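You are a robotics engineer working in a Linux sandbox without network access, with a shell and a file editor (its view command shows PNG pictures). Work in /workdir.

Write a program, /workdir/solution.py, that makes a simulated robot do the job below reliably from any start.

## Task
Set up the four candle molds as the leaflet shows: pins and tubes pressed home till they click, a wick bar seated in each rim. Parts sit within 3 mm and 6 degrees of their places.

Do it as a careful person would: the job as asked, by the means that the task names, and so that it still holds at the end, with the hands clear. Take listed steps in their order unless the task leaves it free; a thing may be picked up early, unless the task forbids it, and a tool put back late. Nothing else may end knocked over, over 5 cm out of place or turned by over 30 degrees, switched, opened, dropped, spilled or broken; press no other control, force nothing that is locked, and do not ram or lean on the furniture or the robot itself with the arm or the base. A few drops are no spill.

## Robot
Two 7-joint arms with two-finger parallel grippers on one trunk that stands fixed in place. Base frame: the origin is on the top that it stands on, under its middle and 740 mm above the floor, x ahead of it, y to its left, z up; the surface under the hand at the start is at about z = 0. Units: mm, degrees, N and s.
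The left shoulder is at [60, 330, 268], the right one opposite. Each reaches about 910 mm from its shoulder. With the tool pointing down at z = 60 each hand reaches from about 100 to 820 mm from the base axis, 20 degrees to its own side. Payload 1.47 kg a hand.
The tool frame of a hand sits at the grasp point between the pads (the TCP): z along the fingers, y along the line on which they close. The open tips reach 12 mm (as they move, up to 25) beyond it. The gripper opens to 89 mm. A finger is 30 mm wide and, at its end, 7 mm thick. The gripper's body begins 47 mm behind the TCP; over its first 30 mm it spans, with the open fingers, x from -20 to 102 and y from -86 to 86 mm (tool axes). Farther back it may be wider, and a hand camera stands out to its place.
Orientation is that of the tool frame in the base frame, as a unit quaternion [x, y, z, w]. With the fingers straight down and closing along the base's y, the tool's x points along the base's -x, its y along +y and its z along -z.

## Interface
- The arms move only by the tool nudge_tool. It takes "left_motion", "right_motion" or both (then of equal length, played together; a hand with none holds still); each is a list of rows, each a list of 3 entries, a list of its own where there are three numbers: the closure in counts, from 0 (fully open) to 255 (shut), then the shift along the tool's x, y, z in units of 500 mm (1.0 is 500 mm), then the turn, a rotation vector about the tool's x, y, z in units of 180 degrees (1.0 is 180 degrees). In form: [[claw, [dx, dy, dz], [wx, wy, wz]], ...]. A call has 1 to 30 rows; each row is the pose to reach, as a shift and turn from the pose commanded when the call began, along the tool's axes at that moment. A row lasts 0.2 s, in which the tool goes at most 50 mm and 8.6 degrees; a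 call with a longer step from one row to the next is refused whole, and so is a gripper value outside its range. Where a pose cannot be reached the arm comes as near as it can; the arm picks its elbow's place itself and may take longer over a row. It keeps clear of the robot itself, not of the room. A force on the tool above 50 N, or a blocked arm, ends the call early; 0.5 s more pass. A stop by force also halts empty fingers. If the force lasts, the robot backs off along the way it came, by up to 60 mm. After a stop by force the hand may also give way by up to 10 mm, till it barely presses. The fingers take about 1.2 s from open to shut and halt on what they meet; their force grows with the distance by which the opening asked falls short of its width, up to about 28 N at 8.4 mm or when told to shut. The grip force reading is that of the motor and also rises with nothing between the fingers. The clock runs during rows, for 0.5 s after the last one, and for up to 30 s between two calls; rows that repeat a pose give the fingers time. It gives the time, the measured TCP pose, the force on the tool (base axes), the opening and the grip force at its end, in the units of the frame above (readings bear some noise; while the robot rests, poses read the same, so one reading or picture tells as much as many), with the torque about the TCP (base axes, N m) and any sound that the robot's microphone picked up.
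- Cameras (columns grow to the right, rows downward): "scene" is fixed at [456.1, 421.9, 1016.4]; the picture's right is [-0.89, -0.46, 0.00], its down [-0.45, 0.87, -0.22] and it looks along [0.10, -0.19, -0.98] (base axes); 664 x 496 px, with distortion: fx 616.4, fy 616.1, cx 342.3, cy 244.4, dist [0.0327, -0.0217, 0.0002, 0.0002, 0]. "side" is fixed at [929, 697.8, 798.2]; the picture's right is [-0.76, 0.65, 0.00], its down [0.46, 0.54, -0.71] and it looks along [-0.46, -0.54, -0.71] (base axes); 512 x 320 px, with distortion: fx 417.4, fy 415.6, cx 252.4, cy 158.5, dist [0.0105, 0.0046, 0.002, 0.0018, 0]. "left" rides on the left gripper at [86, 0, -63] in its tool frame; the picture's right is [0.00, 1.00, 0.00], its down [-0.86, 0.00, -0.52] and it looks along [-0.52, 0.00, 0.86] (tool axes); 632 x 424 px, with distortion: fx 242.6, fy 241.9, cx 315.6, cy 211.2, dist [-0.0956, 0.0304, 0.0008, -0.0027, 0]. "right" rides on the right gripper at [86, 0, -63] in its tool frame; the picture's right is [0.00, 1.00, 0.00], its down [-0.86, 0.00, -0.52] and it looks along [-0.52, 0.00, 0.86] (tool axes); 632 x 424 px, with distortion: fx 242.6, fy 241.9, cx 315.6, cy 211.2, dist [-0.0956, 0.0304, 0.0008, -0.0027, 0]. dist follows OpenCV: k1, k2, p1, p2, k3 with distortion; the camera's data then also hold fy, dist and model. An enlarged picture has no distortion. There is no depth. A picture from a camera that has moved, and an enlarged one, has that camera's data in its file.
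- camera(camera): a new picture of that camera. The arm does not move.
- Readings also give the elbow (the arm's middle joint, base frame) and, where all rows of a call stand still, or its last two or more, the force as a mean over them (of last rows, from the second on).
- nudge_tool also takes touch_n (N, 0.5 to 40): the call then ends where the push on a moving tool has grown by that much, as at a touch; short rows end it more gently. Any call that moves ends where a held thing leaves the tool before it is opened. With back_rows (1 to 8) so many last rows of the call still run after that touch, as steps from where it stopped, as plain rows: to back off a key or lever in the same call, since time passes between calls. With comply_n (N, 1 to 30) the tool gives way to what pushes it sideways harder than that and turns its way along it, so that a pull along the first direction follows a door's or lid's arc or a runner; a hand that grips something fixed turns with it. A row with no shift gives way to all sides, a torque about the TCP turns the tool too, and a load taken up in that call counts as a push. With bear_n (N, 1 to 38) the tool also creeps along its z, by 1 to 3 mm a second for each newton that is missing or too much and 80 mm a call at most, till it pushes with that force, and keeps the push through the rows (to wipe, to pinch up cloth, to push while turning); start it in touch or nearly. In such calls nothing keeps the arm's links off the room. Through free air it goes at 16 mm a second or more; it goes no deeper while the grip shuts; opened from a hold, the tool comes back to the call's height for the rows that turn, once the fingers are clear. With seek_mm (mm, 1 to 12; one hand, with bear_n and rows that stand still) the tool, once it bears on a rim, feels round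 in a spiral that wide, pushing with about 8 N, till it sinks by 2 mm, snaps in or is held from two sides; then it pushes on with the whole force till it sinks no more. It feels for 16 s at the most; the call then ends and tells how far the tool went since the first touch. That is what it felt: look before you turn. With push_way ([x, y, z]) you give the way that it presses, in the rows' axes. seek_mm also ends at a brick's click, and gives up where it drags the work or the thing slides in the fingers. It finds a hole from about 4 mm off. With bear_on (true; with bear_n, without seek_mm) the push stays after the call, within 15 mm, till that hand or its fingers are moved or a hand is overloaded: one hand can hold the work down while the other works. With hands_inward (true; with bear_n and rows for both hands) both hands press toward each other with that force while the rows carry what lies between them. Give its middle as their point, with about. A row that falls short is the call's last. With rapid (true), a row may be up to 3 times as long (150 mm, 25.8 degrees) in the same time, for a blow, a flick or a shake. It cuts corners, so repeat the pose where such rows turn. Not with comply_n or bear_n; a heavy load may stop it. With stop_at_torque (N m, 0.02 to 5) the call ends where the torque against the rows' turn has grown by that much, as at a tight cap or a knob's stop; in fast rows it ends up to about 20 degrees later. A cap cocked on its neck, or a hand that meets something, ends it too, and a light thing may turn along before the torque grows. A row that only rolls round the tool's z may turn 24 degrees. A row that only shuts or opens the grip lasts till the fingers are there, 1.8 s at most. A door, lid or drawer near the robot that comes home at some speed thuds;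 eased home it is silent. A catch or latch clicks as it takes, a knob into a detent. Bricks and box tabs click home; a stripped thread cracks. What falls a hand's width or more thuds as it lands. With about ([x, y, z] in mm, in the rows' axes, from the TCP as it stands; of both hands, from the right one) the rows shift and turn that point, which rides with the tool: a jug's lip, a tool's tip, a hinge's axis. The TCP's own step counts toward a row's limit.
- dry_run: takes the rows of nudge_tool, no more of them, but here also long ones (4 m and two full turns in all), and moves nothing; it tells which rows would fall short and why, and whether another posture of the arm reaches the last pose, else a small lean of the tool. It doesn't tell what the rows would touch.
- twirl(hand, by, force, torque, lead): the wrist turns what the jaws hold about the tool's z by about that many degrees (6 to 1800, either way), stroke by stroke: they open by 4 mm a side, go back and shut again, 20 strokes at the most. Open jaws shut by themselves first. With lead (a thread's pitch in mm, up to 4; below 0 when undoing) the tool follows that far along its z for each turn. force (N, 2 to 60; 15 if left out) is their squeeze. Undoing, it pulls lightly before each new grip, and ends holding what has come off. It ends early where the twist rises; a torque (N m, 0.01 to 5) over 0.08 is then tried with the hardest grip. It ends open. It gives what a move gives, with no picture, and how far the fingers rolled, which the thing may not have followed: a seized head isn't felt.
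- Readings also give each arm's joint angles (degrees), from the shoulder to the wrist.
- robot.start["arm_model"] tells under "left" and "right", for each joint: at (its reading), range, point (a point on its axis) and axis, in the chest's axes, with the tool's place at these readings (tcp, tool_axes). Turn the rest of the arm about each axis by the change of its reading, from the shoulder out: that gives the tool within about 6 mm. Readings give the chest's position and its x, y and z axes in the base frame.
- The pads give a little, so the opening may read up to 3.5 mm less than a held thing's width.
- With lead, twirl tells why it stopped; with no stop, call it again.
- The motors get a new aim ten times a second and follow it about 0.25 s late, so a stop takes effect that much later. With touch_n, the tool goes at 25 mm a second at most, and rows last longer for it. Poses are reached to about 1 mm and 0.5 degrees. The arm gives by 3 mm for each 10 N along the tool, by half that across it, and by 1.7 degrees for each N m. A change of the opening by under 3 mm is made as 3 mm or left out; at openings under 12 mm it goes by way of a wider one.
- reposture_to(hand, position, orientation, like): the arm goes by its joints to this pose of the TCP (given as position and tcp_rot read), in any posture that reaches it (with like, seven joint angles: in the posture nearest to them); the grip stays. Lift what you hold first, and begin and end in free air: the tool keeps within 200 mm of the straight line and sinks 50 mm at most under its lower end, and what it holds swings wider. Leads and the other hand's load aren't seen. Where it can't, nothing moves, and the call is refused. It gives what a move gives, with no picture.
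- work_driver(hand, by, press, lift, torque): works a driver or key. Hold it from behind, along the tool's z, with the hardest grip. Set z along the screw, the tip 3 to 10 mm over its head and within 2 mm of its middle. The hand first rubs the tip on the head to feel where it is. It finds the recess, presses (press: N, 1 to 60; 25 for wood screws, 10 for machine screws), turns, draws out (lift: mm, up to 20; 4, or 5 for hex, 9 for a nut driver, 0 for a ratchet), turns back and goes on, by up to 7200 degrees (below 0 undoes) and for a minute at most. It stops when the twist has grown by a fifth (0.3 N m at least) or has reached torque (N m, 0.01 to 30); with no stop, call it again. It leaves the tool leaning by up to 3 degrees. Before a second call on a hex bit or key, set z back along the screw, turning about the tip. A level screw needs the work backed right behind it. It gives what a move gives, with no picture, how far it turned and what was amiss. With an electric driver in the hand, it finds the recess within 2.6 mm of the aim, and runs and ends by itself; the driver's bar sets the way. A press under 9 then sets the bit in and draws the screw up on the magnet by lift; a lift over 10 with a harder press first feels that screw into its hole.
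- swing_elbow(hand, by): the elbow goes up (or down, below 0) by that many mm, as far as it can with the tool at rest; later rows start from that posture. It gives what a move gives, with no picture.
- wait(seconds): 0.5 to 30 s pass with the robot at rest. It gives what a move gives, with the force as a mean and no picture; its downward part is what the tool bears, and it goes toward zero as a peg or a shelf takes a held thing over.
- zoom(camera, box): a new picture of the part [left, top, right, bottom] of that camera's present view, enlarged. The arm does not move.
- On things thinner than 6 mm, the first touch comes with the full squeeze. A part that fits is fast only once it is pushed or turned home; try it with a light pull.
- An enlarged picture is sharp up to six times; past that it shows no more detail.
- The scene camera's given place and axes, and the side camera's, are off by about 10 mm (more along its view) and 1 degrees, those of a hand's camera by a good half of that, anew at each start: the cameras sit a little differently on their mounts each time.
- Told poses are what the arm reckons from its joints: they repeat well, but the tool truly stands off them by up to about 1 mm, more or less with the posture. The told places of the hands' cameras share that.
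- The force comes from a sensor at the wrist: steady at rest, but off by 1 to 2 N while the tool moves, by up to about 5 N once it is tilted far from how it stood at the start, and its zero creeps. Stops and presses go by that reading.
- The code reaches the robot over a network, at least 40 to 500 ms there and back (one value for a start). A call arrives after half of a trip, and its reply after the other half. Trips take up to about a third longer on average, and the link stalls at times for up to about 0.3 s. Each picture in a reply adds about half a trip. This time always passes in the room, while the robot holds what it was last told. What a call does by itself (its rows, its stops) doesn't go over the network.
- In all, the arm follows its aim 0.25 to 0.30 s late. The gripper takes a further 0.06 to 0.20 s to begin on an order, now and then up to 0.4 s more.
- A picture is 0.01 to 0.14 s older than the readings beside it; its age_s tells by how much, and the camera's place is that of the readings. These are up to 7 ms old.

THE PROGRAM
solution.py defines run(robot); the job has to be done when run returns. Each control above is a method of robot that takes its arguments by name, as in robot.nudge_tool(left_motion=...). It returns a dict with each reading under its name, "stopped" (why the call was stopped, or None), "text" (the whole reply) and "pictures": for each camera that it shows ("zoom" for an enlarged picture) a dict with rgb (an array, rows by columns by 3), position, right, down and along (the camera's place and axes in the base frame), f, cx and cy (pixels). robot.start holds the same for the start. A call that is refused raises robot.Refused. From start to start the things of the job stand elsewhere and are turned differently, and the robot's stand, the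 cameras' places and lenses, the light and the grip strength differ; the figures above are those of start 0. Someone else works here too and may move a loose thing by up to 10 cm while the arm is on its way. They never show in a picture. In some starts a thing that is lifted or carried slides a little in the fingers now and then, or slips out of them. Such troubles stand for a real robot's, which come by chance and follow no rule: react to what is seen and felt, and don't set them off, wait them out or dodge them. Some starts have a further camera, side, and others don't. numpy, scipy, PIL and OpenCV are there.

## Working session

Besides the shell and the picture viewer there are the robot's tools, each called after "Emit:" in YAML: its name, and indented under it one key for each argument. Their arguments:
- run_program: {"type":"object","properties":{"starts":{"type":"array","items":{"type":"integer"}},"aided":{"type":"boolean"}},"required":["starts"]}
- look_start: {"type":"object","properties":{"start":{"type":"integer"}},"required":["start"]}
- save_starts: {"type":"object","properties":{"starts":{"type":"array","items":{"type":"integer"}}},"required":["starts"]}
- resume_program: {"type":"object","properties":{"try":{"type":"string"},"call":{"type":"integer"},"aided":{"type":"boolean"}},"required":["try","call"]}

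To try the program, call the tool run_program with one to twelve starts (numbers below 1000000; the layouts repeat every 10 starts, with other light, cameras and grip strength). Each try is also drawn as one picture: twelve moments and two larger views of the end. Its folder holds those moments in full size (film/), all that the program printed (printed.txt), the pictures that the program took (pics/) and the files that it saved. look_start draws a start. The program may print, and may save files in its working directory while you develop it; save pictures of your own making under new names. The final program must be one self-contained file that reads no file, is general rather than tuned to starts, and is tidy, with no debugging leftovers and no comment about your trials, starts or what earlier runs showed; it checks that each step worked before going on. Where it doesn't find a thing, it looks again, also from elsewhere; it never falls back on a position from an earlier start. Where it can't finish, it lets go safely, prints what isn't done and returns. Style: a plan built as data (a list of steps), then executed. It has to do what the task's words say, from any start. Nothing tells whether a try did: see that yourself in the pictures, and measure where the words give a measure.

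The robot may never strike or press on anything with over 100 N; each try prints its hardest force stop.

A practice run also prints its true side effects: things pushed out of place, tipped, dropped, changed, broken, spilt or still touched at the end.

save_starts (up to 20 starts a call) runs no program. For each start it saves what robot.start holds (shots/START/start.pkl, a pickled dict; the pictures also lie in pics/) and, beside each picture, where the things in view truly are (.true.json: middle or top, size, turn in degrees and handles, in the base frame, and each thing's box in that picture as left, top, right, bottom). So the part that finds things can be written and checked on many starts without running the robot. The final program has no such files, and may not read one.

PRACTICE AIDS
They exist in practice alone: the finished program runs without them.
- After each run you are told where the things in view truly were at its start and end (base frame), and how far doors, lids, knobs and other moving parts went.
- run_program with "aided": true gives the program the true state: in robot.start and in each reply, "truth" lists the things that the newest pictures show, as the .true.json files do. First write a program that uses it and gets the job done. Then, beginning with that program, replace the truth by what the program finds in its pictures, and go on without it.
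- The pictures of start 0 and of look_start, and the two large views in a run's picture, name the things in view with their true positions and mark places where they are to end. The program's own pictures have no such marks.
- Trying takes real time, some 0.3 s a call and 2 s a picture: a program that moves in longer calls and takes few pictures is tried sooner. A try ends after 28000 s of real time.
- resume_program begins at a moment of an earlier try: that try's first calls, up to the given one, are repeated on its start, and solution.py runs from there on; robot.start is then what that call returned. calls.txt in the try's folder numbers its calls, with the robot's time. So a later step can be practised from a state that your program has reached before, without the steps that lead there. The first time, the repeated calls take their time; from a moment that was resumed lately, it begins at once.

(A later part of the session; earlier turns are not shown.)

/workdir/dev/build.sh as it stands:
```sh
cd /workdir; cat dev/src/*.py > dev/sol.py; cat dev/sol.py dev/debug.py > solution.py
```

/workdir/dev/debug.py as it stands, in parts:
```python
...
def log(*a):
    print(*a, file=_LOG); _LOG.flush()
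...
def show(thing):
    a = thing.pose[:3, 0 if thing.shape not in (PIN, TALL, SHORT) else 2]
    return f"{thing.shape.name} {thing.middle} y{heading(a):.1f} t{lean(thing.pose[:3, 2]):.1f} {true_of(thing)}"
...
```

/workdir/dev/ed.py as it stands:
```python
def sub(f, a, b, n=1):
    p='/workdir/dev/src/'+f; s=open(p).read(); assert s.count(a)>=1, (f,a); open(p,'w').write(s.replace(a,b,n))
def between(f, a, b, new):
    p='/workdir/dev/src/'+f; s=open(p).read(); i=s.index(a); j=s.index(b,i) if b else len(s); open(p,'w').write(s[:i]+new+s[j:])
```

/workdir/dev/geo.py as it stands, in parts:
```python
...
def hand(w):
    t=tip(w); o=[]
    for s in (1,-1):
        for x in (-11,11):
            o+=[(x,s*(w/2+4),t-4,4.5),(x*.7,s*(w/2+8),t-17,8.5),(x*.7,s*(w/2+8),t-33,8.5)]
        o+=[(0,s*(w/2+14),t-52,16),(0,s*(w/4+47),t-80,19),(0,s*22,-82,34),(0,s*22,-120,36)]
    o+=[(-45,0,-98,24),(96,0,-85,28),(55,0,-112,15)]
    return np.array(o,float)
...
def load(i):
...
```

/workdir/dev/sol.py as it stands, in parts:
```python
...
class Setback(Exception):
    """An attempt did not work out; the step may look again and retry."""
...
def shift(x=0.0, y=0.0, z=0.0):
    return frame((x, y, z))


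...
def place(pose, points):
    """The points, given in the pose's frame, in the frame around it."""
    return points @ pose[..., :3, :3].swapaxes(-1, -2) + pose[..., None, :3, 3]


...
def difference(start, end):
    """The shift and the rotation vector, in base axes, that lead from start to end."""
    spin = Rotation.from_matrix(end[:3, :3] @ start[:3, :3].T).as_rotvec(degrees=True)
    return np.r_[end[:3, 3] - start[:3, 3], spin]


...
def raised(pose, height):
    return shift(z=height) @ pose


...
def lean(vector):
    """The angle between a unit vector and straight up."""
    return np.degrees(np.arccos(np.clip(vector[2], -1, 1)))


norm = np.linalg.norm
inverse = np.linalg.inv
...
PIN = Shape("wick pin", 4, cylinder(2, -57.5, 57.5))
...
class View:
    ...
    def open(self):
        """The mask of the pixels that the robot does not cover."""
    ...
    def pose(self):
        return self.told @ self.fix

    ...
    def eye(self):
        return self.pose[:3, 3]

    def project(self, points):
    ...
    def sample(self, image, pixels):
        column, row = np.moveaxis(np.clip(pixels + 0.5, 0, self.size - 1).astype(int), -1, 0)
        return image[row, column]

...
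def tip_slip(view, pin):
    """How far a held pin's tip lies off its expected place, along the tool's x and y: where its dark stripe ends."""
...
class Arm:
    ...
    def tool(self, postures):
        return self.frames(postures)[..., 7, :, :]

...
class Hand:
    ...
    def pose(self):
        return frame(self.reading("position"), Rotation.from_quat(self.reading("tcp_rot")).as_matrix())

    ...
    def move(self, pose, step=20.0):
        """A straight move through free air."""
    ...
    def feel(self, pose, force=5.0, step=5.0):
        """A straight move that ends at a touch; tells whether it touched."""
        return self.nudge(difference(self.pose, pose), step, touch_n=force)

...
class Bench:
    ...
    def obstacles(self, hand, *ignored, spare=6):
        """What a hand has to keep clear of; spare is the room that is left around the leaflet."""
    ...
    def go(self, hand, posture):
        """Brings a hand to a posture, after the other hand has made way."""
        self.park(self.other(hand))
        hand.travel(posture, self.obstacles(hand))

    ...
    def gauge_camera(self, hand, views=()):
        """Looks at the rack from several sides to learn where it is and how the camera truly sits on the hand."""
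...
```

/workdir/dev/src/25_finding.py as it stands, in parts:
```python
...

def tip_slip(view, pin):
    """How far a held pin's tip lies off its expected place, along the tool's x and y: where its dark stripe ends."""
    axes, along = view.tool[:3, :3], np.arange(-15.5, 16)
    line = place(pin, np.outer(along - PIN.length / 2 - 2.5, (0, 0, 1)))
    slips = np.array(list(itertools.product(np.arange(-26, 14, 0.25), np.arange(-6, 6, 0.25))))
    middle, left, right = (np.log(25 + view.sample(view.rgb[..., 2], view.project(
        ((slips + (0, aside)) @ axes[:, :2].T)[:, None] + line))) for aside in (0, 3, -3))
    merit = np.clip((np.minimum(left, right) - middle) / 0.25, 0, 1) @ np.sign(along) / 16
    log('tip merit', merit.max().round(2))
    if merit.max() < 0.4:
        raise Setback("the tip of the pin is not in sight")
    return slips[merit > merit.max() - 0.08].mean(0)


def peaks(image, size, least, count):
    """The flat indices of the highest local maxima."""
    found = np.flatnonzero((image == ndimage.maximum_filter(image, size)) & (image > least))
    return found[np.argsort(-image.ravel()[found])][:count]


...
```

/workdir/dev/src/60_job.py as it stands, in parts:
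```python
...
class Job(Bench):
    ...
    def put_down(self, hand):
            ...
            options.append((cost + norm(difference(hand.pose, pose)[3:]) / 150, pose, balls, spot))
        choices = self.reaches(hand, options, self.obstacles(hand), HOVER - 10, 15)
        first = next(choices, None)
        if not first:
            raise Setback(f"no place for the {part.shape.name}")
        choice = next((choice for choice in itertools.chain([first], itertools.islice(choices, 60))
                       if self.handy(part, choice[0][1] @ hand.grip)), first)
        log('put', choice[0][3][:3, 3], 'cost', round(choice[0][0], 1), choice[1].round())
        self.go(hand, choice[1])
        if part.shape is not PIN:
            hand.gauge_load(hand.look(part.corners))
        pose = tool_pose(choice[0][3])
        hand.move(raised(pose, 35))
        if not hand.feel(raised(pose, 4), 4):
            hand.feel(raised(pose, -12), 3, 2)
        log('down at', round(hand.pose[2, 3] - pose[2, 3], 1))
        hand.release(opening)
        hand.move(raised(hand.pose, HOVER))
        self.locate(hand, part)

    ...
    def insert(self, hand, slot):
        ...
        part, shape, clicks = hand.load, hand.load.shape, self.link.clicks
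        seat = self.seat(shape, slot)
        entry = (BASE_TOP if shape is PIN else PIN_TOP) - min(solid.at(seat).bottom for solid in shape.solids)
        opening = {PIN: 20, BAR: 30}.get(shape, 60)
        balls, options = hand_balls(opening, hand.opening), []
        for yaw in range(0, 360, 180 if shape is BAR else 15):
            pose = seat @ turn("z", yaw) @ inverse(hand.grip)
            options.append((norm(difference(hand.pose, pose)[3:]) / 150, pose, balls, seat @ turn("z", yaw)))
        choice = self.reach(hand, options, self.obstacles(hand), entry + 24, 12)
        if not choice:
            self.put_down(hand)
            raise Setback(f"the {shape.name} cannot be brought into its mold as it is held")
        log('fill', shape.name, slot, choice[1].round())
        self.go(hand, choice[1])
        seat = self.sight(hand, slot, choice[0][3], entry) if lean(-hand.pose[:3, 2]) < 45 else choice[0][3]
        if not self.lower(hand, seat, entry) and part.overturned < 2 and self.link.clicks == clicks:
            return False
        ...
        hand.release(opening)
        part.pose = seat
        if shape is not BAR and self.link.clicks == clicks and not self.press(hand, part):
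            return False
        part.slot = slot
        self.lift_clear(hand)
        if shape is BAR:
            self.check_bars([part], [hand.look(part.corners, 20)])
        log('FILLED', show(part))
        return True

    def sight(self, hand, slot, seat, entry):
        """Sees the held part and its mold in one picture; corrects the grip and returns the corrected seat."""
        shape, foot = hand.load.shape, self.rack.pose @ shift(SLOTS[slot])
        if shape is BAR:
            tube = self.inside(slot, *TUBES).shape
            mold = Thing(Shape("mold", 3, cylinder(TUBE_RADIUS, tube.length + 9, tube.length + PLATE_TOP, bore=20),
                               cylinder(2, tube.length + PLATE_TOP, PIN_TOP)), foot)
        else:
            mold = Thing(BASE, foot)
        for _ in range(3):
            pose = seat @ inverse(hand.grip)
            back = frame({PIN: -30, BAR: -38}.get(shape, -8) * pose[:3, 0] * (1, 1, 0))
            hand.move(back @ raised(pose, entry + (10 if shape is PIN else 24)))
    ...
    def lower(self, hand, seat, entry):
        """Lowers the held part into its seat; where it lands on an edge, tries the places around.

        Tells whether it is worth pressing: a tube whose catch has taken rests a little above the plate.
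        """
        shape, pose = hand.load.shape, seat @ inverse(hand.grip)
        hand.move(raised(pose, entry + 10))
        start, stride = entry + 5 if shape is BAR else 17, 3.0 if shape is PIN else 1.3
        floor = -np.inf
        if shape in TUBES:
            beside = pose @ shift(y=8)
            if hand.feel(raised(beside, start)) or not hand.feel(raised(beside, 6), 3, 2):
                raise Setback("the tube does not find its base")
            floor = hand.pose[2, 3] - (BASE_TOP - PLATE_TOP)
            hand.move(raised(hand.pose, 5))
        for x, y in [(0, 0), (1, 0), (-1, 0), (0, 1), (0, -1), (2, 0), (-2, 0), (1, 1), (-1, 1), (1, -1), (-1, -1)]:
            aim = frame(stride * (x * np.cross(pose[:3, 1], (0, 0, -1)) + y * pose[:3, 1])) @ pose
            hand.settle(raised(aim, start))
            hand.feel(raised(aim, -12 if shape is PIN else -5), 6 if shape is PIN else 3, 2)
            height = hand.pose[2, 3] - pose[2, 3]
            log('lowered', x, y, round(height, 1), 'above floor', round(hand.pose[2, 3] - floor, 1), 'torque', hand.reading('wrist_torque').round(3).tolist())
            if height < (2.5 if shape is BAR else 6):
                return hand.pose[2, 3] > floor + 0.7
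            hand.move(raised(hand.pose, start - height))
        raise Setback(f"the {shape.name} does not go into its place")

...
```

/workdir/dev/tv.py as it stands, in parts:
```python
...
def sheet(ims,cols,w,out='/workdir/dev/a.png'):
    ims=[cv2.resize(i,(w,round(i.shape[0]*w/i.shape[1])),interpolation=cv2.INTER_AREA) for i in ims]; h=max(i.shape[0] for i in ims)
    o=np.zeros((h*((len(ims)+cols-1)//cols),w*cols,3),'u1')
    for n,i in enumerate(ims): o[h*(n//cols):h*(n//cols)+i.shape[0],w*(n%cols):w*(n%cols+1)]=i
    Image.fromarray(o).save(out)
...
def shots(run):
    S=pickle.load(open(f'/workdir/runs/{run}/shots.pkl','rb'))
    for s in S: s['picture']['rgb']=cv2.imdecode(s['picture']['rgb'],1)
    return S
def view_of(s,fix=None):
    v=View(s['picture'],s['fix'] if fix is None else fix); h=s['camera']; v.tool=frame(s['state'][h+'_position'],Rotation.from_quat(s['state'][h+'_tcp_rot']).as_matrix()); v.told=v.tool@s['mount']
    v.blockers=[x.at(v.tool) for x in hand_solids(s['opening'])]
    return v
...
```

```bash
cd /workdir/dev; cat > t44.py <<'E'
from tv import *
import glob
D=[]
for f in sorted(glob.glob('/workdir/runs/0[23][0-9]_*/shots.pkl')):
    run=f.split('/')[3]
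    if run<'028' or run[:3] in('030','032','033'): continue
    for i,s in enumerate(pickle.load(open(f,'rb'))):
        if s.get('load') and s['load'][0]=='wick pin' and 'box' not in s and s['picture']['f']>400: D.append((run,i,{k:v for k,v in s.items()}))
pickle.dump(D,open('tips.pkl','wb')); print(len(D))
E
python3 t44.py; sed -n '/^class View/,/^def /p' src/20_vision.py | head -90
cat > t45.py <<'E'
from tv import *
import sol; sol.log=lambda *a:None
D=pickle.load(open('tips.pkl','rb'))
def new(view,pin):
    axes, along = view.tool[:3, :3], np.arange(-15.5, 16)
    line = place(pin, np.outer(along - PIN.length / 2 - 2.5, (0, 0, 1)))
    slips = np.array(list(itertools.product(np.arange(-30, 24, 0.25), np.arange(-6, 6, 0.25))))
    mid,left,right=(np.stack([np.log(25+view.sample(view.rgb[...,c],view.project(((slips + (0, aside)) @ axes[:, :2].T)[:, None] + line))) for c in range(3)],-1) for aside in (0,3,-3))
    con=np.maximum(np.minimum(left,right)-mid, mid-np.maximum(left,right)).max(-1)
    merit=np.clip(con/TH,0,1)@np.sign(along)/16
    return slips[merit>merit.max()-0.08].mean(0),merit.max()
TH=float(sys.argv[1]); R=[]
for n,(run,i,s) in enumerate(D):
    s['picture']['rgb']=cv2.imdecode(s['picture']['rgb'],1); v=view_of(s); P=v.tool@s['load'][1]
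    try: a=tip_slip(v,P)
    except Setback: a=np.array([99,99.])
    b,m=new(v,P); R.append([*a,*b,m])
    if abs(a[0]-b[0])>1.5 or abs(b[0])>2.5 or m<0.7: print(n,run,i,a,b,round(m,2))
R=np.array(R); print(np.median(R,0),np.median(np.abs(R-np.median(R,0)),0).round(2).tolist())
E
python3 t45.py 0.25
```

```text
124
class View:
    """A picture with its camera. fix corrects the told pose; blockers are the robot's solids in the way."""

    def __init__(self, picture, fix=np.eye(4), blockers=()):
        self.rgb = cv2.GaussianBlur(picture["rgb"].astype("f4"), (0, 0), 0.7)
        axes = Rotation.from_matrix(np.c_[picture["right"], picture["down"], picture["along"]])
        self.told, self.fix = frame(picture["position"], axes.as_matrix()), fix
        self.focal = np.array([picture["f"], picture.get("fy", picture["f"])])
        self.centre = np.array([picture["cx"], picture["cy"]])
        self.lens = np.array(picture.get("dist", np.zeros(5)), float)
        self.size = np.array(self.rgb.shape[1::-1])
        self.fields, self.blockers = {}, blockers

    @cached_property
    def open(self):
        """The mask of the pixels that the robot does not cover."""
        mask = np.pad(np.ones(self.size[::-1] - 6, "u1"), 3)
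        for solid in self.blockers:
            corners = place(solid.pose, np.array(list(itertools.product((1, 0, -1), repeat=3))) * solid.half)
            ahead = corners[place(inverse(self.pose), corners)[:, 2] > 15]
            if len(ahead) > 2:
                cv2.fillConvexPoly(mask, cv2.convexHull(self.project(ahead).round().astype("i4")), 0)
        return mask

    @property
    def pose(self):
        return self.told @ self.fix

    @property
    def eye(self):
        return self.pose[:3, 3]

    def project(self, points):
        pose = self.pose
        x, y, z = np.moveaxis((points - pose[:3, 3]) @ pose[:3, :3], -1, 0)
        x, y = x / np.maximum(z, 1), y / np.maximum(z, 1)
        k1, k2, p1, p2, k3 = self.lens
        square = np.minimum(x * x + y * y, 5)
        gain = 1 + square * (k1 + square * (k2 + square * k3))
        bent = (x * gain + 2 * p1 * x * y + p2 * (square + 2 * x * x),
                y * gain + 2 * p2 * x * y + p1 * (square + 2 * y * y))
        return np.stack(bent, -1) * self.focal + self.centre

    def rays(self, pixels):
        lens = np.array([[self.focal[0], 0, self.centre[0]], [0, self.focal[1], self.centre[1]], [0, 0, 1]])
        flat = cv2.undistortPoints(np.array(pixels, float).reshape(-1, 1, 2), lens, self.lens)[:, 0]
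        rays = np.c_[flat, np.ones(len(flat))] @ self.pose[:3, :3].T
        return rays / norm(rays, axis=1, keepdims=True)

    def scale(self, point):
        """Pixels to the millimetre at a point."""
        return self.focal[0] / norm(point - self.eye)

    def shows(self, points, others=()):
        shown, eye = self.sample(self.open, self.project(points)) > 0, self.eye
        for solid in others:
            shown[shown] = ~solid.hides(points[shown], eye, -0.2)
        return shown

    def sample(self, image, pixels):
        column, row = np.moveaxis(np.clip(pixels + 0.5, 0, self.size - 1).astype(int), -1, 0)
        return image[row, column]

    @cached_property
    def slopes(self):
        """The gradient of each colour's logarithm, which shadows leave unchanged."""
        level = np.log(self.rgb + 25)
        return [cv2.Sobel(level, cv2.CV_32F, *order, scale=1 / 8) for order in ((1, 0), (0, 1))]

    def field(self, blur):
        """The direction of edges as a vector at twice their angle, of length 1 on a clear edge."""
        if blur not in self.fields:
            x, y = self.slopes
            xx, xy, yy = (x * x).mean(2), (x * y).mean(2), (y * y).mean(2)
            field = np.dstack([yy - xx, -2 * xy]) / (xx + yy + 0.025 ** 2)[..., None]
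            self.fields[blur] = cv2.GaussianBlur(field, (0, 0), blur)
        return self.fields[blur]

    def edginess(self, pixels, along, blur):
        """From -1 to 1, how well the picture has edges that run along the given directions at the pixels."""
        field, x, y = self.sample(self.field(blur), pixels), along[..., 0], along[..., 1]
        return (field[..., 0] * (x * x - y * y) + field[..., 1] * 2 * x * y) / (x * x + y * y + 1e-9)

    def colour(self, name):
        """For each pixel, from 0 to 1, how well it has that colour."""
        if name not in self.fields:
            red, green, blue = np.moveaxis(self.rgb / (self.rgb.sum(2, keepdims=True) + 20), -1, 0)
            lit = self.rgb.sum(2) / 60 - 1
            cues = {"green": [(green - red) / 0.05 - 0.4, (green - blue) / 0.02 + 0.5],
                    "red": [(red - green - 2 * np.abs(green - blue)) / 0.1 - 1],
2 028_start42 16 [1.  0.5] [-11.5  -0.3] 1.0
3 028_start42 18 [-12.8   0. ] [ 0.9 -0.8] 1.0
4 028_start42 19 [-11.8   1.1] [-11.6  -0.1] 1.0
7 028_start44 17 [0.6 0.4] [-2.5  0.2] 0.99
8 028_start44 19 [0.5 0.4] [-2.6  0.4] 0.99
9 028_start44 21 [0.6 0.5] [-5.2  0.7] 0.99
11 028_start45 19 [-0.5  0.1] [-5.2 -0.1] 1.0
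12 028_start45 21 [-0.1  0.3] [-4.3  0.2] 1.0
13 028_start45 23 [0.4 0.3] [-5.9  0.2] 1.0
16 028_start49 21 [-0.8  0.2] [-2.8  0.5] 1.0
20 028_start50 16 [0.3 0.7] [-7.5  0.3] 1.0
21 028_start50 18 [-0.4  0.8] [-3.2  0.6] 1.0
22 028_start53 28 [0.2 0.8] [-5.7  0.8] 1.0
23 028_start53 30 [1.3 0.3] [-1.1  0.2] 0.99
24 028_start53 37 [0.1 0.8] [-4.9  0.7] 1.0
27 028_start53 52 [-4.   0.3] [-2.  1.] 1.0
28 028_start53 54 [0.  0.7] [-8.1  1.1] 1.0
30 029_start51 13 [-0.8 -0.2] [-3.8 -0.3] 0.99
31 029_start51 15 [-2.   0.2] [-5.4  0.1] 0.99
32 029_start51 17 [0.5 0.2] [-6.9 -0.6] 1.0
34 029_start52 13 [-0.3  0.6] [-6.4  0.6] 1.0
35 029_start52 15 [-0.6  0.6] [-7.8  0.9] 1.0
36 029_start52 17 [-0.1  0.9] [-10.8   0.2] 1.0
37 029_start53 11 [-14.1   0.8] [5.4 3.7] 0.9
38 029_start53 12 [12.6  0.2] [-6.   4.1] 1.0
39 029_start53 13 [13.2  1. ] [-4.5  4.1] 0.91
40 029_start53 15 [-0.2  0.8] [-5.3  0.5] 1.0
41 029_start53 20 [-1.1  0.9] [-8.8  0.9] 1.0
42 029_start53 22 [-0.5  0.9] [-7.4  0.9] 0.99
46 029_start56 18 [-0.4  0.9] [-4.6  0.1] 1.0
48 029_start57 13 [-1.5  0.5] [-6.5  0.5] 1.0
49 029_start57 15 [-0.4  0.4] [-6.3  0.7] 1.0
50 029_start57 17 [-0.6  0.3] [-12.4  -0.5] 1.0
52 029_start58 14 [-0.1  1. ] [-8.5  0.1] 0.99
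53 029_start58 16 [-0.6  0.6] [-12.6  -0.8] 1.0
54 029_start58 19 [0.3 0.6] [-6.5  1.1] 0.98
56 031_start54 15 [-2.   0.3] [-5.4  0.2] 0.99
57 031_start54 17 [-0.2  0.4] [-5.3  0.4] 0.99
58 031_start54 19 [-1.9  0.4] [-6.5  0.3] 1.0
60 031_start55 25 [-0.6  0.1] [-5.2  0.5] 0.99
61 031_start55 27 [-0.5  0.2] [-4.5  0.7] 0.99
62 031_start55 29 [-3.  0.] [-3.8 -0.1] 0.98
64 031_start58 18 [1.4 0.5] [-6.6 -0.3] 1.0
65 031_start58 22 [0.8 0.5] [-5.1  0.7] 0.99
66 031_start58 25 [-0.1  0.4] [-7.9  0.7] 1.0
68 031_start59 15 [-2.8  0.2] [-3.3  0.1] 0.99
69 031_start59 17 [-1.   0.5] [-9.1 -0.8] 1.0
74 031_start60 18 [-1.9  0.7] [-5.  -0.1] 1.0
75 031_start61 11 [-4.   0.9] [-2.3  0.5] 0.98
76 031_start61 13 [-0.9  0.3] [-4.4  0.1] 1.0
77 031_start61 15 [-1.2  0.5] [-5.7  0.2] 1.0
78 031_start61 17 [-1.2  0.3] [-7.9 -0.2] 1.0
81 031_start62 25 [-1.9  1.2] [-5.4  0.6] 1.0
84 031_start63 13 [-0.4  0.2] [-4.5  0.1] 0.99
85 031_start63 15 [-0.6  0.5] [-6.3  0.6] 1.0
86 031_start63 17 [-0.1  0.3] [-7.7 -0.8] 1.0
88 031_start64 13 [-1.2  0.2] [-4.   0.2] 0.99
89 031_start64 15 [-0.3  0.2] [-5.5  0.4] 0.98
90 031_start64 17 [0.6 0.6] [-8.  -0.2] 1.0
92 031_start65 19 [-1.4 -0. ] [-5.9 -0. ] 0.99
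93 031_start65 21 [-1.1 -0.1] [-5.8 -0.1] 1.0
94 031_start65 23 [-4.3  0.3] [-7.5  0.4] 0.99
96 031_start67 13 [-0.4 -0. ] [-4.4  0.4] 0.99
97 031_start67 15 [-0.3 -0.1] [-7.5 -0. ] 1.0
98 031_start67 17 [0.3 0.1] [-8.6 -0.7] 1.0
100 031_start68 13 [-1.6  0.4] [-5.2  0.4] 0.99
101 031_start68 15 [-0.3  0.5] [-3.6  0.4] 0.99
102 031_start68 17 [-2.3  0.4] [-5.8  0.7] 0.99
104 034_start74 13 [-0.5  0.9] [-6.   0.1] 1.0
105 034_start74 15 [-0.1  0.5] [-4.   0.4] 0.98
106 034_start74 17 [5.4 0.5] [-7.5 -1.2] 0.96
107 034_start74 24 [-19.6  -0. ] [-4.4  1.7] 0.99
108 034_start74 25 [5.  1.1] [ 6.9 -0.5] 0.91
109 034_start74 26 [ 5.3 -0.6] [ 3.5 -0.4] 1.0
111 034_start75 19 [-1.   0.2] [-4.2  0.1] 1.0
112 034_start75 21 [-0.8 -0. ] [-3.6 -0.1] 1.0
113 034_start75 23 [-1.  0.] [-6.1  0.2] 1.0
114 034_start77 11 [-5.6  0.7] [-1.2  0.1] 1.0
115 034_start77 12 [11.8 -1.2] [11.6 -1.3] 0.97
117 034_start77 15 [-2.6  0.4] [-7.1  0.4] 1.0
118 034_start77 17 [-1.3  0.7] [-5.9  0.5] 1.0
119 034_start77 19 [-1.6  0.6] [-7.   0.9] 0.99
121 034_start85 20 [-0.5  0.5] [-5.2  0.4] 1.0
122 034_start85 22 [-1.   0.5] [-5.6  0.5] 1.0
123 034_start85 24 [-0.5  0.6] [-7.5  0.9] 0.99
[-0.5  0.4 -4.4  0.4  1. ] [0.69, 0.23, 2.94, 0.33, 0.0]
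```

```bash
cd /workdir/dev; cat > t45.py <<'E'
from tv import *
import sol; sol.log=lambda *a:None
D=pickle.load(open('tips.pkl','rb'))
def new(view,pin,TH,W,side,bright):
    axes, along = view.tool[:3, :3], np.arange(-15.5, 16)
    line = place(pin, np.outer(along - PIN.length / 2 - 2.5, (0, 0, 1)))
    slips = np.array(list(itertools.product(np.arange(-26, 20, 0.5), np.arange(-4, 4, 0.25))))
    mid,left,right=(np.log(25+view.sample(view.rgb,view.project(((slips + (0, aside)) @ axes[:, :2].T)[:, None] + line))) for aside in (0,side,-side))
    con=np.maximum(np.minimum(left,right)-mid, bright*(mid-np.maximum(left,right))).max(-1)
    merit=np.clip(con/TH,0,1)@np.where(along>0,1,-W)/16
    best=slips[(merit-np.abs(slips[:,0])/200).argmax()]
    ok=(merit>merit.max()-0.08)&(np.abs(slips[:,0]-best[0])<3)
    return (slips[ok].mean(0) if ok.any() else best),merit.max()
V=[]
for n,(run,i,s) in enumerate(D):
    s['picture']['rgb']=cv2.imdecode(s['picture']['rgb'],1); v=view_of(s); V.append((v,v.tool@s['load'][1]))
sp=[3,4,37,38,39,106,107,108,109,114,115]
def rep(name,R):
    R=np.array(R); o=np.delete(R,sp,0); m=np.median(o,0)
    print(name,m[:2],'mad',np.median(np.abs(o-m),0).round(2).tolist(),'out',[(n,round(R[n,0],1)) for n in range(len(R)) if n not in sp and abs(R[n,0]-m[0])>2],'\n      ',R[sp,0])
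rep('old',[tip_slip(v,P) for v,P in V])
for a in [(0.25,1,3,0),(0.25,1.5,3,0),(0.15,1.5,3,0),(0.25,1.5,3,1),(0.15,2,3,0)]:
    rep(a,[new(v,P,*a)[0] for v,P in V])
sheet([V[n][0].rgb.astype('u1') for n in (3,4,37,38,39,107,27,62,94)],3,420)
E
python3 t45.py
```

```text
old [-0.5  0.4] mad [0.58, 0.22] out [(27, np.float64(-4.0)), (62, np.float64(-3.0)), (68, np.float64(-2.8)), (75, np.float64(-4.0)), (94, np.float64(-4.3)), (117, np.float64(-2.6))] 
       [-12.8 -11.8 -14.1  12.6  13.2   5.4 -19.6   5.    5.3  -5.6  11.8]
(0.25, 1, 3, 0) [-0.3  0.4] mad [0.48, 0.26] out [(63, np.float64(-3.7)), (75, np.float64(-2.8))] 
       [-12.8 -11.7   5.5  -5.   -5.4  -3.  -19.8   4.    7.8  -1.2  11.6]
(0.25, 1.5, 3, 0) [-0.2  0.4] mad [0.46, 0.24] out [(63, np.float64(-3.4)), (75, np.float64(-2.5))] 
       [ 11.5 -11.6   5.5  -5.   -5.4  -3.  -19.2   4.    7.9  -1.1  11.6]
(0.15, 1.5, 3, 0) [-0.1  0.4] mad [0.43, 0.27] out [(63, np.float64(-3.3)), (75, np.float64(-2.4))] 
       [ 11.5 -11.4   5.4  -5.   -4.8  -3.2 -19.1 -18.2   7.9  -1.   11.6]
(0.25, 1.5, 3, 1) [-0.2  0.4] mad [0.5, 0.25] out [(95, np.float64(-2.3))] 
       [ -1.4 -11.5   5.   -5.2  -5.4  -3.   -4.2   4.    7.9  -1.1  11.6]
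(0.15, 2, 3, 0) [-0.1  0.4] mad [0.46, 0.26] out [(63, np.float64(-3.3)), (75, np.float64(-2.3))] 
       [ 11.5 -11.4   5.4  -4.8  -4.8  -3.2 -19.1 -18.2   7.9  -1.   11.6]
```

View /workdir/dev/a.png

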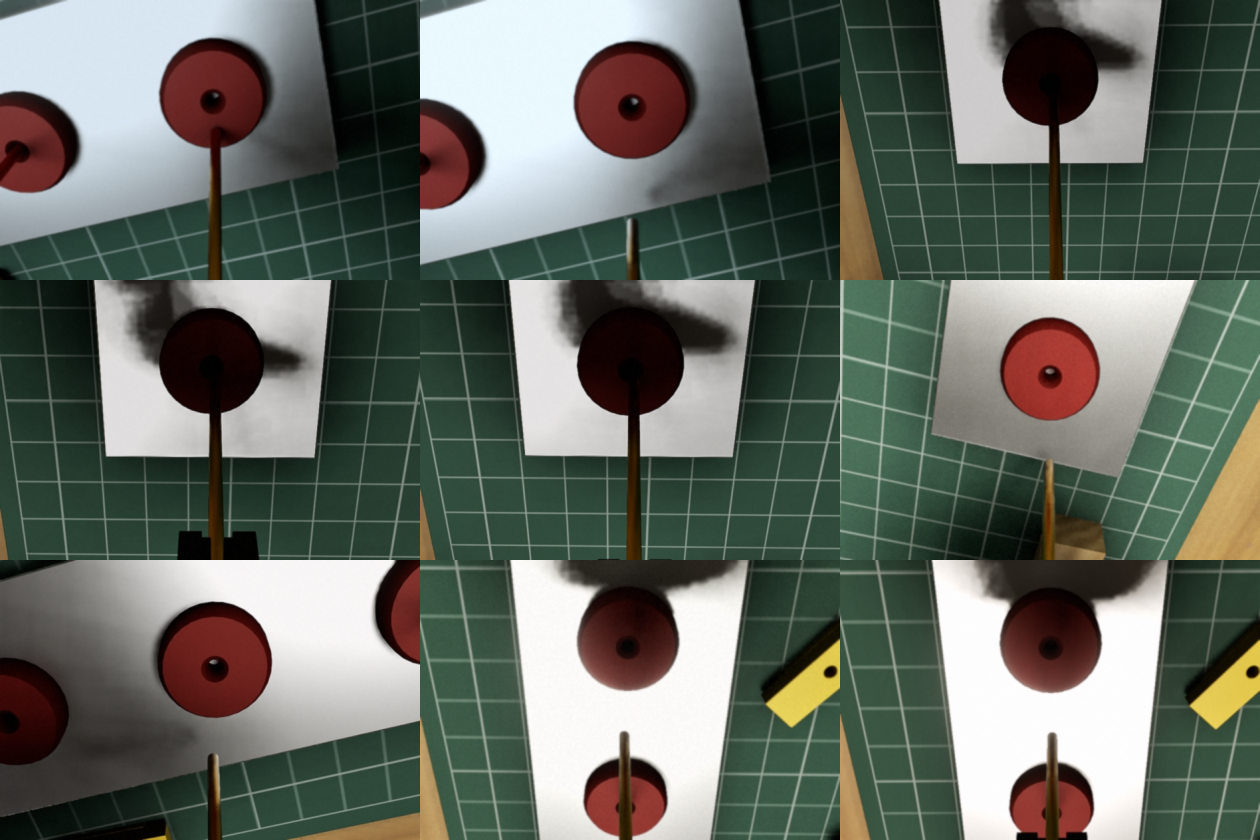

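```bash
cd /workdir; cat > dev/t46.py <<'E'
import glob,re,collections,numpy as np
R=[]
for f in sorted(glob.glob('/workdir/runs/0[23][0-9]_*/log.txt')):
    run=f.split('/')[3]
    if run<'029' or run[:3] in('030','032','033'): continue
    cur=None; out=[]
    for l in open(f):
        if l.startswith('fill '): cur=dict(k=l.split()[1]+l.split()[2],low=[],slot=l.split()[3]); out.append(cur)
        elif cur is None: continue
        elif l.startswith('in hand'): cur['h']=l[8:].strip()
        elif l.startswith('mold'): cur['m']=l[5:].strip()
        elif l.startswith('lowered'): cur['low'].append(float(l.split()[3]))
        elif l.startswith('check'): cur['c']=re.findall(r'\[[^\]]*\]',l)[-1]
        elif l.startswith(('FILLED','!!!','grasp')): cur=None
    print(run[4:],*[f"{c['slot']}:{c['low']}" for c in out if c['k']=='wickbar'])
E
python3 dev/t46.py; grep -E "^(check|in hand|mold|lowered|fill)" runs/034_start85/log.txt | tail -28 | sed -e 's/  */ /g' | cut -c1-150
```

```text
start51 3:[0.5] 2:[-0.4] 1:[-0.5] 0:[-0.2]
start52 3:[54.9, 55.3, 0.2] 2:[2.0] 1:[18.9, 25.1, -0.9] 0:[-0.3]
start53 3:[0.8] 2:[24.9, 24.2, 0.4] 1:[0.2] 0:[-0.2]
start56 3:[0.6] 2:[0.0] 1:[0.5] 0:[-0.3]
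start57 3:[0.1] 2:[-0.9] 1:[15.2, 25.0, -1.4] 0:[46.2, 55.3, -1.2]
start58
start54 3:[-1.0] 2:[0.4] 1:[-0.3] 0:[0.5]
start55 3:[52.1, 54.4, 27.1, 51.8, 54.7, 56.5, -2.2] 2:[-0.0] 1:[23.2, 24.1, -1.0] 0:[54.6, 55.3, -1.2]
start58 3:[0.3] 2:[0.1] 1:[0.8] 0:[-1.8]
start59
start60 3:[53.1, 53.1, -1.0] 2:[0.3] 1:[0.2] 0:[53.7, 55.3, -0.4]
start61 3:[-0.1] 2:[-0.0] 1:[1.1] 0:[0.5]
start62 3:[53.7, 56.0, -0.5] 2:[23.7, 25.4, -1.1] 1:[-0.4] 0:[-0.0]
start63 3:[0.9] 2:[2.0] 1:[1.1] 0:[53.8, 55.0, -1.1]
start64 3:[28.8, 56.3, -0.5] 2:[-0.2] 1:[-0.5] 0:[0.6]
start65 3:[-1.2] 2:[-1.3] 1:[14.3, 24.6, -1.0] 0:[1.0]
start67 3:[30.7, 50.3, -0.3] 2:[-0.1] 1:[5.8, 25.7, -0.0] 0:[-0.1]
start68 3:[-0.0] 2:[-0.1] 1:[23.7, 25.5, -0.5] 0:[47.4, 56.1, -0.6]
start74 3:[0.4] 2:[-0.3] 1:[-0.5] 0:[-0.8]
start75 3:[-1.4] 2:[-0.9] 1:[-1.0] 0:[] 0:[53.9, 53.9, -1.0]
start77 3:[0.2] 2:[0.1] 1:[6.9, 26.6, 1.4] 0:[49.5, 55.6, -0.4]
start85 3:[0.7] 2:[-0.0] 1:[1.7] 0:[-0.1]
fill short tube 0 [ 11. 0. 1. 116. 0. 64. 12.]
in hand [ 0.4 0.2 0.7 0. 0. -0. ] 0.83
mold [-0.4 -0.3 0. ] 0.87
lowered 0 0 3.0 above floor 1.3 torque [0.14, -0.14, 0.01]
fill wick bar 3 [ -7. 33. 0. 77. -0. 70. -141.]
in hand [-0.8 0.3 1.3 0.1 -0.6 0.2] 0.9
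mold [0. 0.3 0.1] 0.66
lowered 0 0 0.7 above floor inf torque [0.13, -0.13, 0.01]
check wick bar [ 685. -400. 87.] y134.9 t0.0 T[684.0, -399.0, 87.0] y135.0 t0 [-0.2 0. 0. -0.2 0.4 -0.3] 0.88
fill wick bar 2 [ -5. 21. 4. 96. -2. 63. -135.]
in hand [-0.2 0.2 -0.2 0.1 0.3 0.1] 0.87
mold [-0.1 0.3 0.1] 0.62
lowered 0 0 -0.0 above floor inf torque [0.13, -0.12, 0.0]
check wick bar [ 629.8 -344.7 117. ] y134.9 t0.0 T[630.0, -344.0, 117.0] y-45.0 t0 [ 0.4 0.1 0. 0.3 -0.1 0. ] 0.86
fill wick bar 1 [ -1. 11. 6. 109. -1. 60. -129.]
in hand [-1.3 0.4 0.8 -0.1 -0.2 0.5] 0.91
mold [0. 0.4 0.2] 0.65
lowered 0 0 1.7 above floor inf torque [0.06, -0.12, 0.01]
check wick bar [ 574.8 -289.4 117. ] y134.9 t0.0 T[574.0, -289.0, 117.0] y-45.0 t0 [ 0.1 0.2 0.1 0.3 0.4 -0. ] 0.9
fill wick bar 0 [ 15. 2. -3. 121. -0. 57. -123.]
in hand [-0.5 0.3 0.4 0.1 -0.1 0.5] 0.89
mold [0.1 0.4 0.1] 0.55
lowered 0 0 -0.1 above floor inf torque [0.1, -0.16, 0.01]
check wick bar [ 519.8 -234.1 87. ] y134.9 t0.0 T[519.0, -234.0, 87.0] y135.0 t0 [-0.1 -0. 0.1 0.5 0.2 -0.2] 0.9
check wick bar [ 685. -400. 87.] y134.9 t0.0 T[684.0, -399.0, 87.0] y135.0 t0 [-0.6 -0.3 0.1 -0.5 -0.2 -0.5] 0.68
check wick bar [ 629.8 -344.7 117. ] y134.9 t0.0 T[630.0, -344.0, 117.0] y-45.0 t0 [-0.1 0.1 -0. 0.2 0.1 -0. ] 0.7
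check wick bar [ 574.8 -289.4 117. ] y134.9 t0.0 T[574.0, -289.0, 117.0] y-45.0 t0 [-0.8 0.4 0. -0.1 -0. -0. ] 0.76
check wick bar [ 519.8 -234.1 87. ] y134.9 t0.0 T[519.0, -234.0, 87.0] y135.0 t0 [-1.1 0.6 0.1 0.2 0.2 -0.1] 0.82
```

```bash
cd /workdir/dev && cp -r src src_v6 && python3 - <<'E'
from ed import *
between('25_finding.py','def tip_slip','def peaks','''def tip_slip(view, pin):
    """How far a held pin's tip lies off its expected place, along the tool's x and y: where its stripe ends."""
    axes, along = view.tool[:3, :3], np.arange(-15.5, 16)
    line = place(pin, np.outer(along - PIN.length / 2 - 2.5, (0, 0, 1)))
    slips = np.array(list(itertools.product(np.arange(-26, 20, 0.5), np.arange(-4, 4, 0.25))))
    middle, left, right = (np.log(25 + view.sample(view.rgb, view.project(
        ((slips + (0, aside)) @ axes[:, :2].T)[:, None] + line))) for aside in (0, 3, -3))
    contrast = np.maximum(np.minimum(left, right) - middle, middle - np.maximum(left, right)).max(-1)
    merit = np.clip(contrast / 0.25, 0, 1) @ np.where(along > 0, 1, -1.5) / 16
    log('tip merit', merit.max().round(2))
    if merit.max() < 0.4:
        raise Setback("the tip of the pin is not in sight")
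    merit -= np.abs(slips[:, 0]) / 200
    return slips[(merit > merit.max() - 0.08) & (np.abs(slips[:, 0] - slips[merit.argmax(), 0]) < 3)].mean(0)


''')
sub('60_job.py','''self.obstacles(hand), entry + 24, 12)''','''self.obstacles(hand), entry + (40 if shape is PIN else 24), 12)''')
sub('60_job.py','''        self.go(hand, choice[1])
        seat = self.sight(hand, slot, choice[0][3], entry) if lean(-hand.pose[:3, 2]) < 45 else choice[0][3]
''','''        self.go(hand, choice[1])
        seat = choice[0][3]
        if shape is PIN:
            self.sound(hand, raised(seat, entry))
        if lean(-hand.pose[:3, 2]) < 45:
            seat = self.sight(hand, slot, seat, entry)
''')
sub('60_job.py','''        log('FILLED', show(part))
        return True
''','''        log('FILLED', show(part))
        if norm(part.middle - self.seat(shape, slot)[:3, 3]) > 3.5:
            self.gauge_camera(hand)
            log('REGAUGED', show(self.rack), 'fix', difference(np.eye(4), hand.fix).round(2).tolist())
        return True

    def sound(self, hand, entrance):
        """Feels for the top of the base with a held pin, to learn whether it has slid down between the pads."""
        beside = shift(*11 * hand.pose[:3, 1]) @ entrance @ inverse(hand.grip)
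        hand.move(raised(beside, 40))
        if hand.feel(raised(beside, 3), 4):
            log('SLID', round(hand.pose[2, 3] - beside[2, 3], 1))
            hand.grip = hand.grip @ shift(z=beside[2, 3] - hand.pose[2, 3])
            hand.move(raised(hand.pose, 10))
''')
sub('60_job.py','[(0, 0), (1, 0), (-1, 0), (0, 1), (0, -1), (2, 0), (-2, 0),','[(0, 0), (-1, 0), (1, 0), (0, 1), (0, -1), (-2, 0), (2, 0),')
E
sh build.sh; sed -i 's/^for a in \[.*/for a in []:/' t45.py; python3 t45.py; sed -n '/^def calibrate/,/^def /p' src/25_finding.py; grep -E "SETBACK|STEP|FILLED|put|down at" ../runs/034_start75/log.txt | sed -n '12,40p' | cut -c1-120
```

```text
old [-0.2  0.4] mad [0.49, 0.23] out [] 
       [ -1.4 -11.5   4.8  -5.2  -5.4  -3.   -4.2   4.    7.8  -1.1  11.4]
def calibrate(views, shape, rack):
    """The correction of a hand camera's told pose, and the rack's pose, that reconcile all its views."""
    fitted = [(view, *fit(shape, rack, [view], [9, 9, 4, 0.7, 0.7, 2])) for view in views]
    fitted = [(view, pose) for view, pose, score in fitted if score > 0.3]
    if len(fitted) < 4:
        raise Setback("the rack is not seen clearly enough to gauge the camera")
    prior = np.array([6, 6, 6, 1, 1, 1, 30, 30, 0.05, 0.02, 0.02, 5])
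    change = np.zeros(12)

    def apply(values):
        for view in views:
            view.fix = displaced(np.eye(4), values[:6])
        return displaced(rack, values[6:])

    def errors(values):
        pose = apply(values)
        return np.concatenate([misfit(pose) for misfit in misfits] + [values / prior * 2])

    for reach in (2, 3, 2, 1.5):
        misfits = [outline.match(pose, reach) for view, pose in fitted for outline in outlines(shape, pose, [view])]
        change = least_squares(errors, change, loss="soft_l1", f_scale=0.4, x_scale=prior).x
        fitted = [(view, apply(change)) for view, _ in fitted]
    for view in views:
        del view.open
    return views[0].fix, apply(change)


def level_axes(thing):
=== STEP fill ['wick pin', (3, 2, 1, 0)] 0 call 150
FILLED wick pin [ 575.2 -289.4   81.3] y130.1 t0.0 T[598.0, -313.0, 103.0] y135.0 t0
=== STEP fill ['wick pin', (3, 2, 1, 0)] 0 call 172
FILLED wick pin [ 519.9 -233.9   81.3] y130.1 t0.0 T[542.0, -255.0, 104.0] y135.0 t0
=== STEP fill ['tall tube', (1, 2)] 0 call 194
put [ 652.8 -226.2    7.8] cost 2.2 [-5. 51.  3. 65. 29. 87. 50.]
down at 1.1
!!! SETBACK the part slipped out of the fingers
=== STEP fill ['tall tube', (1, 2)] 1 call 228
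put [ 652.8 -226.2    7.8] cost 2.0 [ 12.  29.  -3.  90.   2.  61. 108.]
down at 1.7
put [ 652.9 -183.8    7.8] cost 3.3 [ 38.  53. -10.  73. -40.  80. 127.]
down at 26.0
put [ 652.8 -226.2    7.8] cost 2.0 [ 38.  52. -12.  77. -48.  83. 129.]
down at 1.2
!!! SETBACK the part slipped out of the fingers
=== STEP fill ['tall tube', (1, 2)] 2 call 340
put [ 652.8 -226.2    7.8] cost 2.4 [ 40.  62. -31.  56. -12.  90. -59.]
!!! SETBACK the part slipped out of the fingers
=== STEP fill ['tall tube', (1, 2)] 3 call 391
put [ 652.8 -226.2    7.8] cost 2.7 [ 36.  68. -22.  45. -23. 100. 124.]
down at 1.6
put [ 652.8 -226.2    7.8] cost 2.0 [ 13.  29.  -3.  90.   3.  61. 108.]
down at 1.5
put [ 652.9 -183.8    7.8] cost 3.3 [ 32.  52.  -1.  72. -47.  83. 129.]
down at 1.9
put [ 652.8 -226.2    7.8] cost 2.0 [ 29.  47.  -1.  79. -50.  81. 129.]
down at 1.5
FILLED tall tube [ 571.7 -293.4   68.8] y130.1 t0.0 T[577.0, -298.0, 206.0] y-120.0 t0
```

```bash
cd /workdir; grep -B16 -A12 "down at 26.0" runs/034_start75/log.txt | sed -e 's/  */ /g' | cut -c1-160; cat runs/03[14]_*/log.txt runs/029_*/log.txt | grep "^down at" | awk '{print $3}' | sort -n | awk '{a[NR]=$1} END{print NR; for(i=1;i<=6;i++)printf "%s ",a[i]; print "..."; for(i=NR-24;i<=NR;i++)printf "%s ",a[i]}'
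```

```text
 . 287 zoom {'camera': 'right', 'box': [132, 44, 500, 290]} shot 35
locate tall tube [ 653.9 -225.2 53.2] y-92.9 t0.3 T[653.0, -223.0, 53.0] y31.0 t180 0.65 moved [ 1.1 0.4 -1.8]
grasp tall tube [ 653.9 -225.2 53.2] y87.1 t179.7 T[653.0, -223.0, 53.0] y31.0 t180 cost 0.0 tilt 38 open 70 (43, 49) False [-10. 51. 12. 64. 23. 87. 54.]
 . 288 nudge r [657.8, -231.8, 118.6] F [-0.2, 0.0, 0.5] w 69.5
 . 289 nudge r 4 [658.1, -231.9, 71.0] F [-0.3, 0.2, 0.5] w 69.5
 . 290 nudge r 3 [658.1, -232.0, 63.3] F [-0.3, 0.0, 0.5] w 69.5
 . 291 nudge r [658.2, -232.2, 63.5] F [0.0, 0.0, 0.6] w 46.9
 . 292 nudge r [657.8, -233.0, 118.0] F [-0.2, 0.0, -0.7] w 46.4
put [ 652.9 -183.8 7.8] cost 3.3 [ 38. 53. -10. 73. -40. 80. 127.]
 . 293 repos r [627.9, -214.0, 111.9] F [3.6, 3.1, -0.4] w 47.5 dq 1 [13 48 1 65 -6 89 85]
 . 294 repos r [651.1, -173.5, 84.1] F [-0.1, -0.4, -0.9] w 46.0 dq 1 [ 38 53 -10 73 -40 80 127]
 . 296 zoom {'camera': 'right', 'box': [119, 159, 504, 416]} shot 36
in hand [ 6. 1.4 -0.3 -0.3 2.2 0.2] 0.19
 . 297 nudge r [651.8, -172.2, 82.7] F [-5.4, 1.0, 14.4] w 46.0
 . 298 nudge r [650.7, -175.0, 65.0] F [0.1, -0.4, -0.3] w 45.5
 . 299 nudge r 4 [650.8, -174.9, 65.0] F [0.2, -0.2, -0.9] w 45.5 stopped in row 2 (right hand): the force on the tool changed by as muc
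down at 26.0
 . 300 nudge r [650.9, -174.7, 64.8] F [0.0, -0.3, 0.2] w 64.5
 . 301 nudge r [649.8, -174.8, 119.6] F [0.2, -0.5, 0.1] w 64.5
 . 303 zoom {'camera': 'right', 'box': [161, 186, 462, 388]} shot 37
locate tall tube [ 655.2 -204.9 31.9] y101.1 t91.1 T[655.0, -203.0, 32.0] y11.0 t90 0.68 moved [ 2.6 -19.9 -24.7]
grasp tall tube [ 655.2 -204.9 31.9] y-78.9 t88.9 T[655.0, -203.0, 32.0] y11.0 t90 cost 1.5 tilt 27 open 70 (43, 49) False [ 1. 38. 2. 88. 29. 62. 66.]
 . 304 repos r [622.3, -201.2, 104.6] F [-0.2, 0.0, 0.1] w 64.5 dq 1 [20 40 -5 79 -6 76 95]
 . 305 repos r [656.6, -211.2, 98.3] F [-0.1, 0.5, 0.4] w 64.5 dq 1 [ 1 38 2 88 29 62 66]
 . 306 nudge r [656.3, -210.9, 98.0] F [-0.2, 0.2, 0.3] w 69.3
 . 308 zoom {'camera': 'right', 'box': [162, 72, 467, 276]} shot 38
locate tall tube [ 655.9 -206.2 33.2] y-79.5 t90.0 T[655.0, -203.0, 32.0] y11.0 t90 0.77 moved [ 0.6 -1.3 1.2]
grasp tall tube [ 655.9 -206.2 33.2] y-79.5 t90.0 T[655.0, -203.0, 32.0] y11.0 t90 cost 1.5 tilt 28 open 70 (43, 49) False [-0. 38. 3. 88. 29. 62. 66.]
 . 309 nudge r [657.2, -211.4, 100.0] F [-0.2, 0.2, 0.3] w 69.3
251
-2.4 -1.6 -1.5 -1.5 -1.3 -1.1 ...
2.2 2.2 2.2 2.3 2.3 2.4 2.4 2.4 2.5 2.6 2.7 2.7 2.8 2.9 2.9 2.9 3.1 3.1 3.1 3.3 3.3 3.3 3.5 3.8 26.0 
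```

```bash
cd /workdir/dev; sh build.sh; python3 -c "import ast;ast.parse(open('../solution.py').read())"
```

```text
(no output)
```

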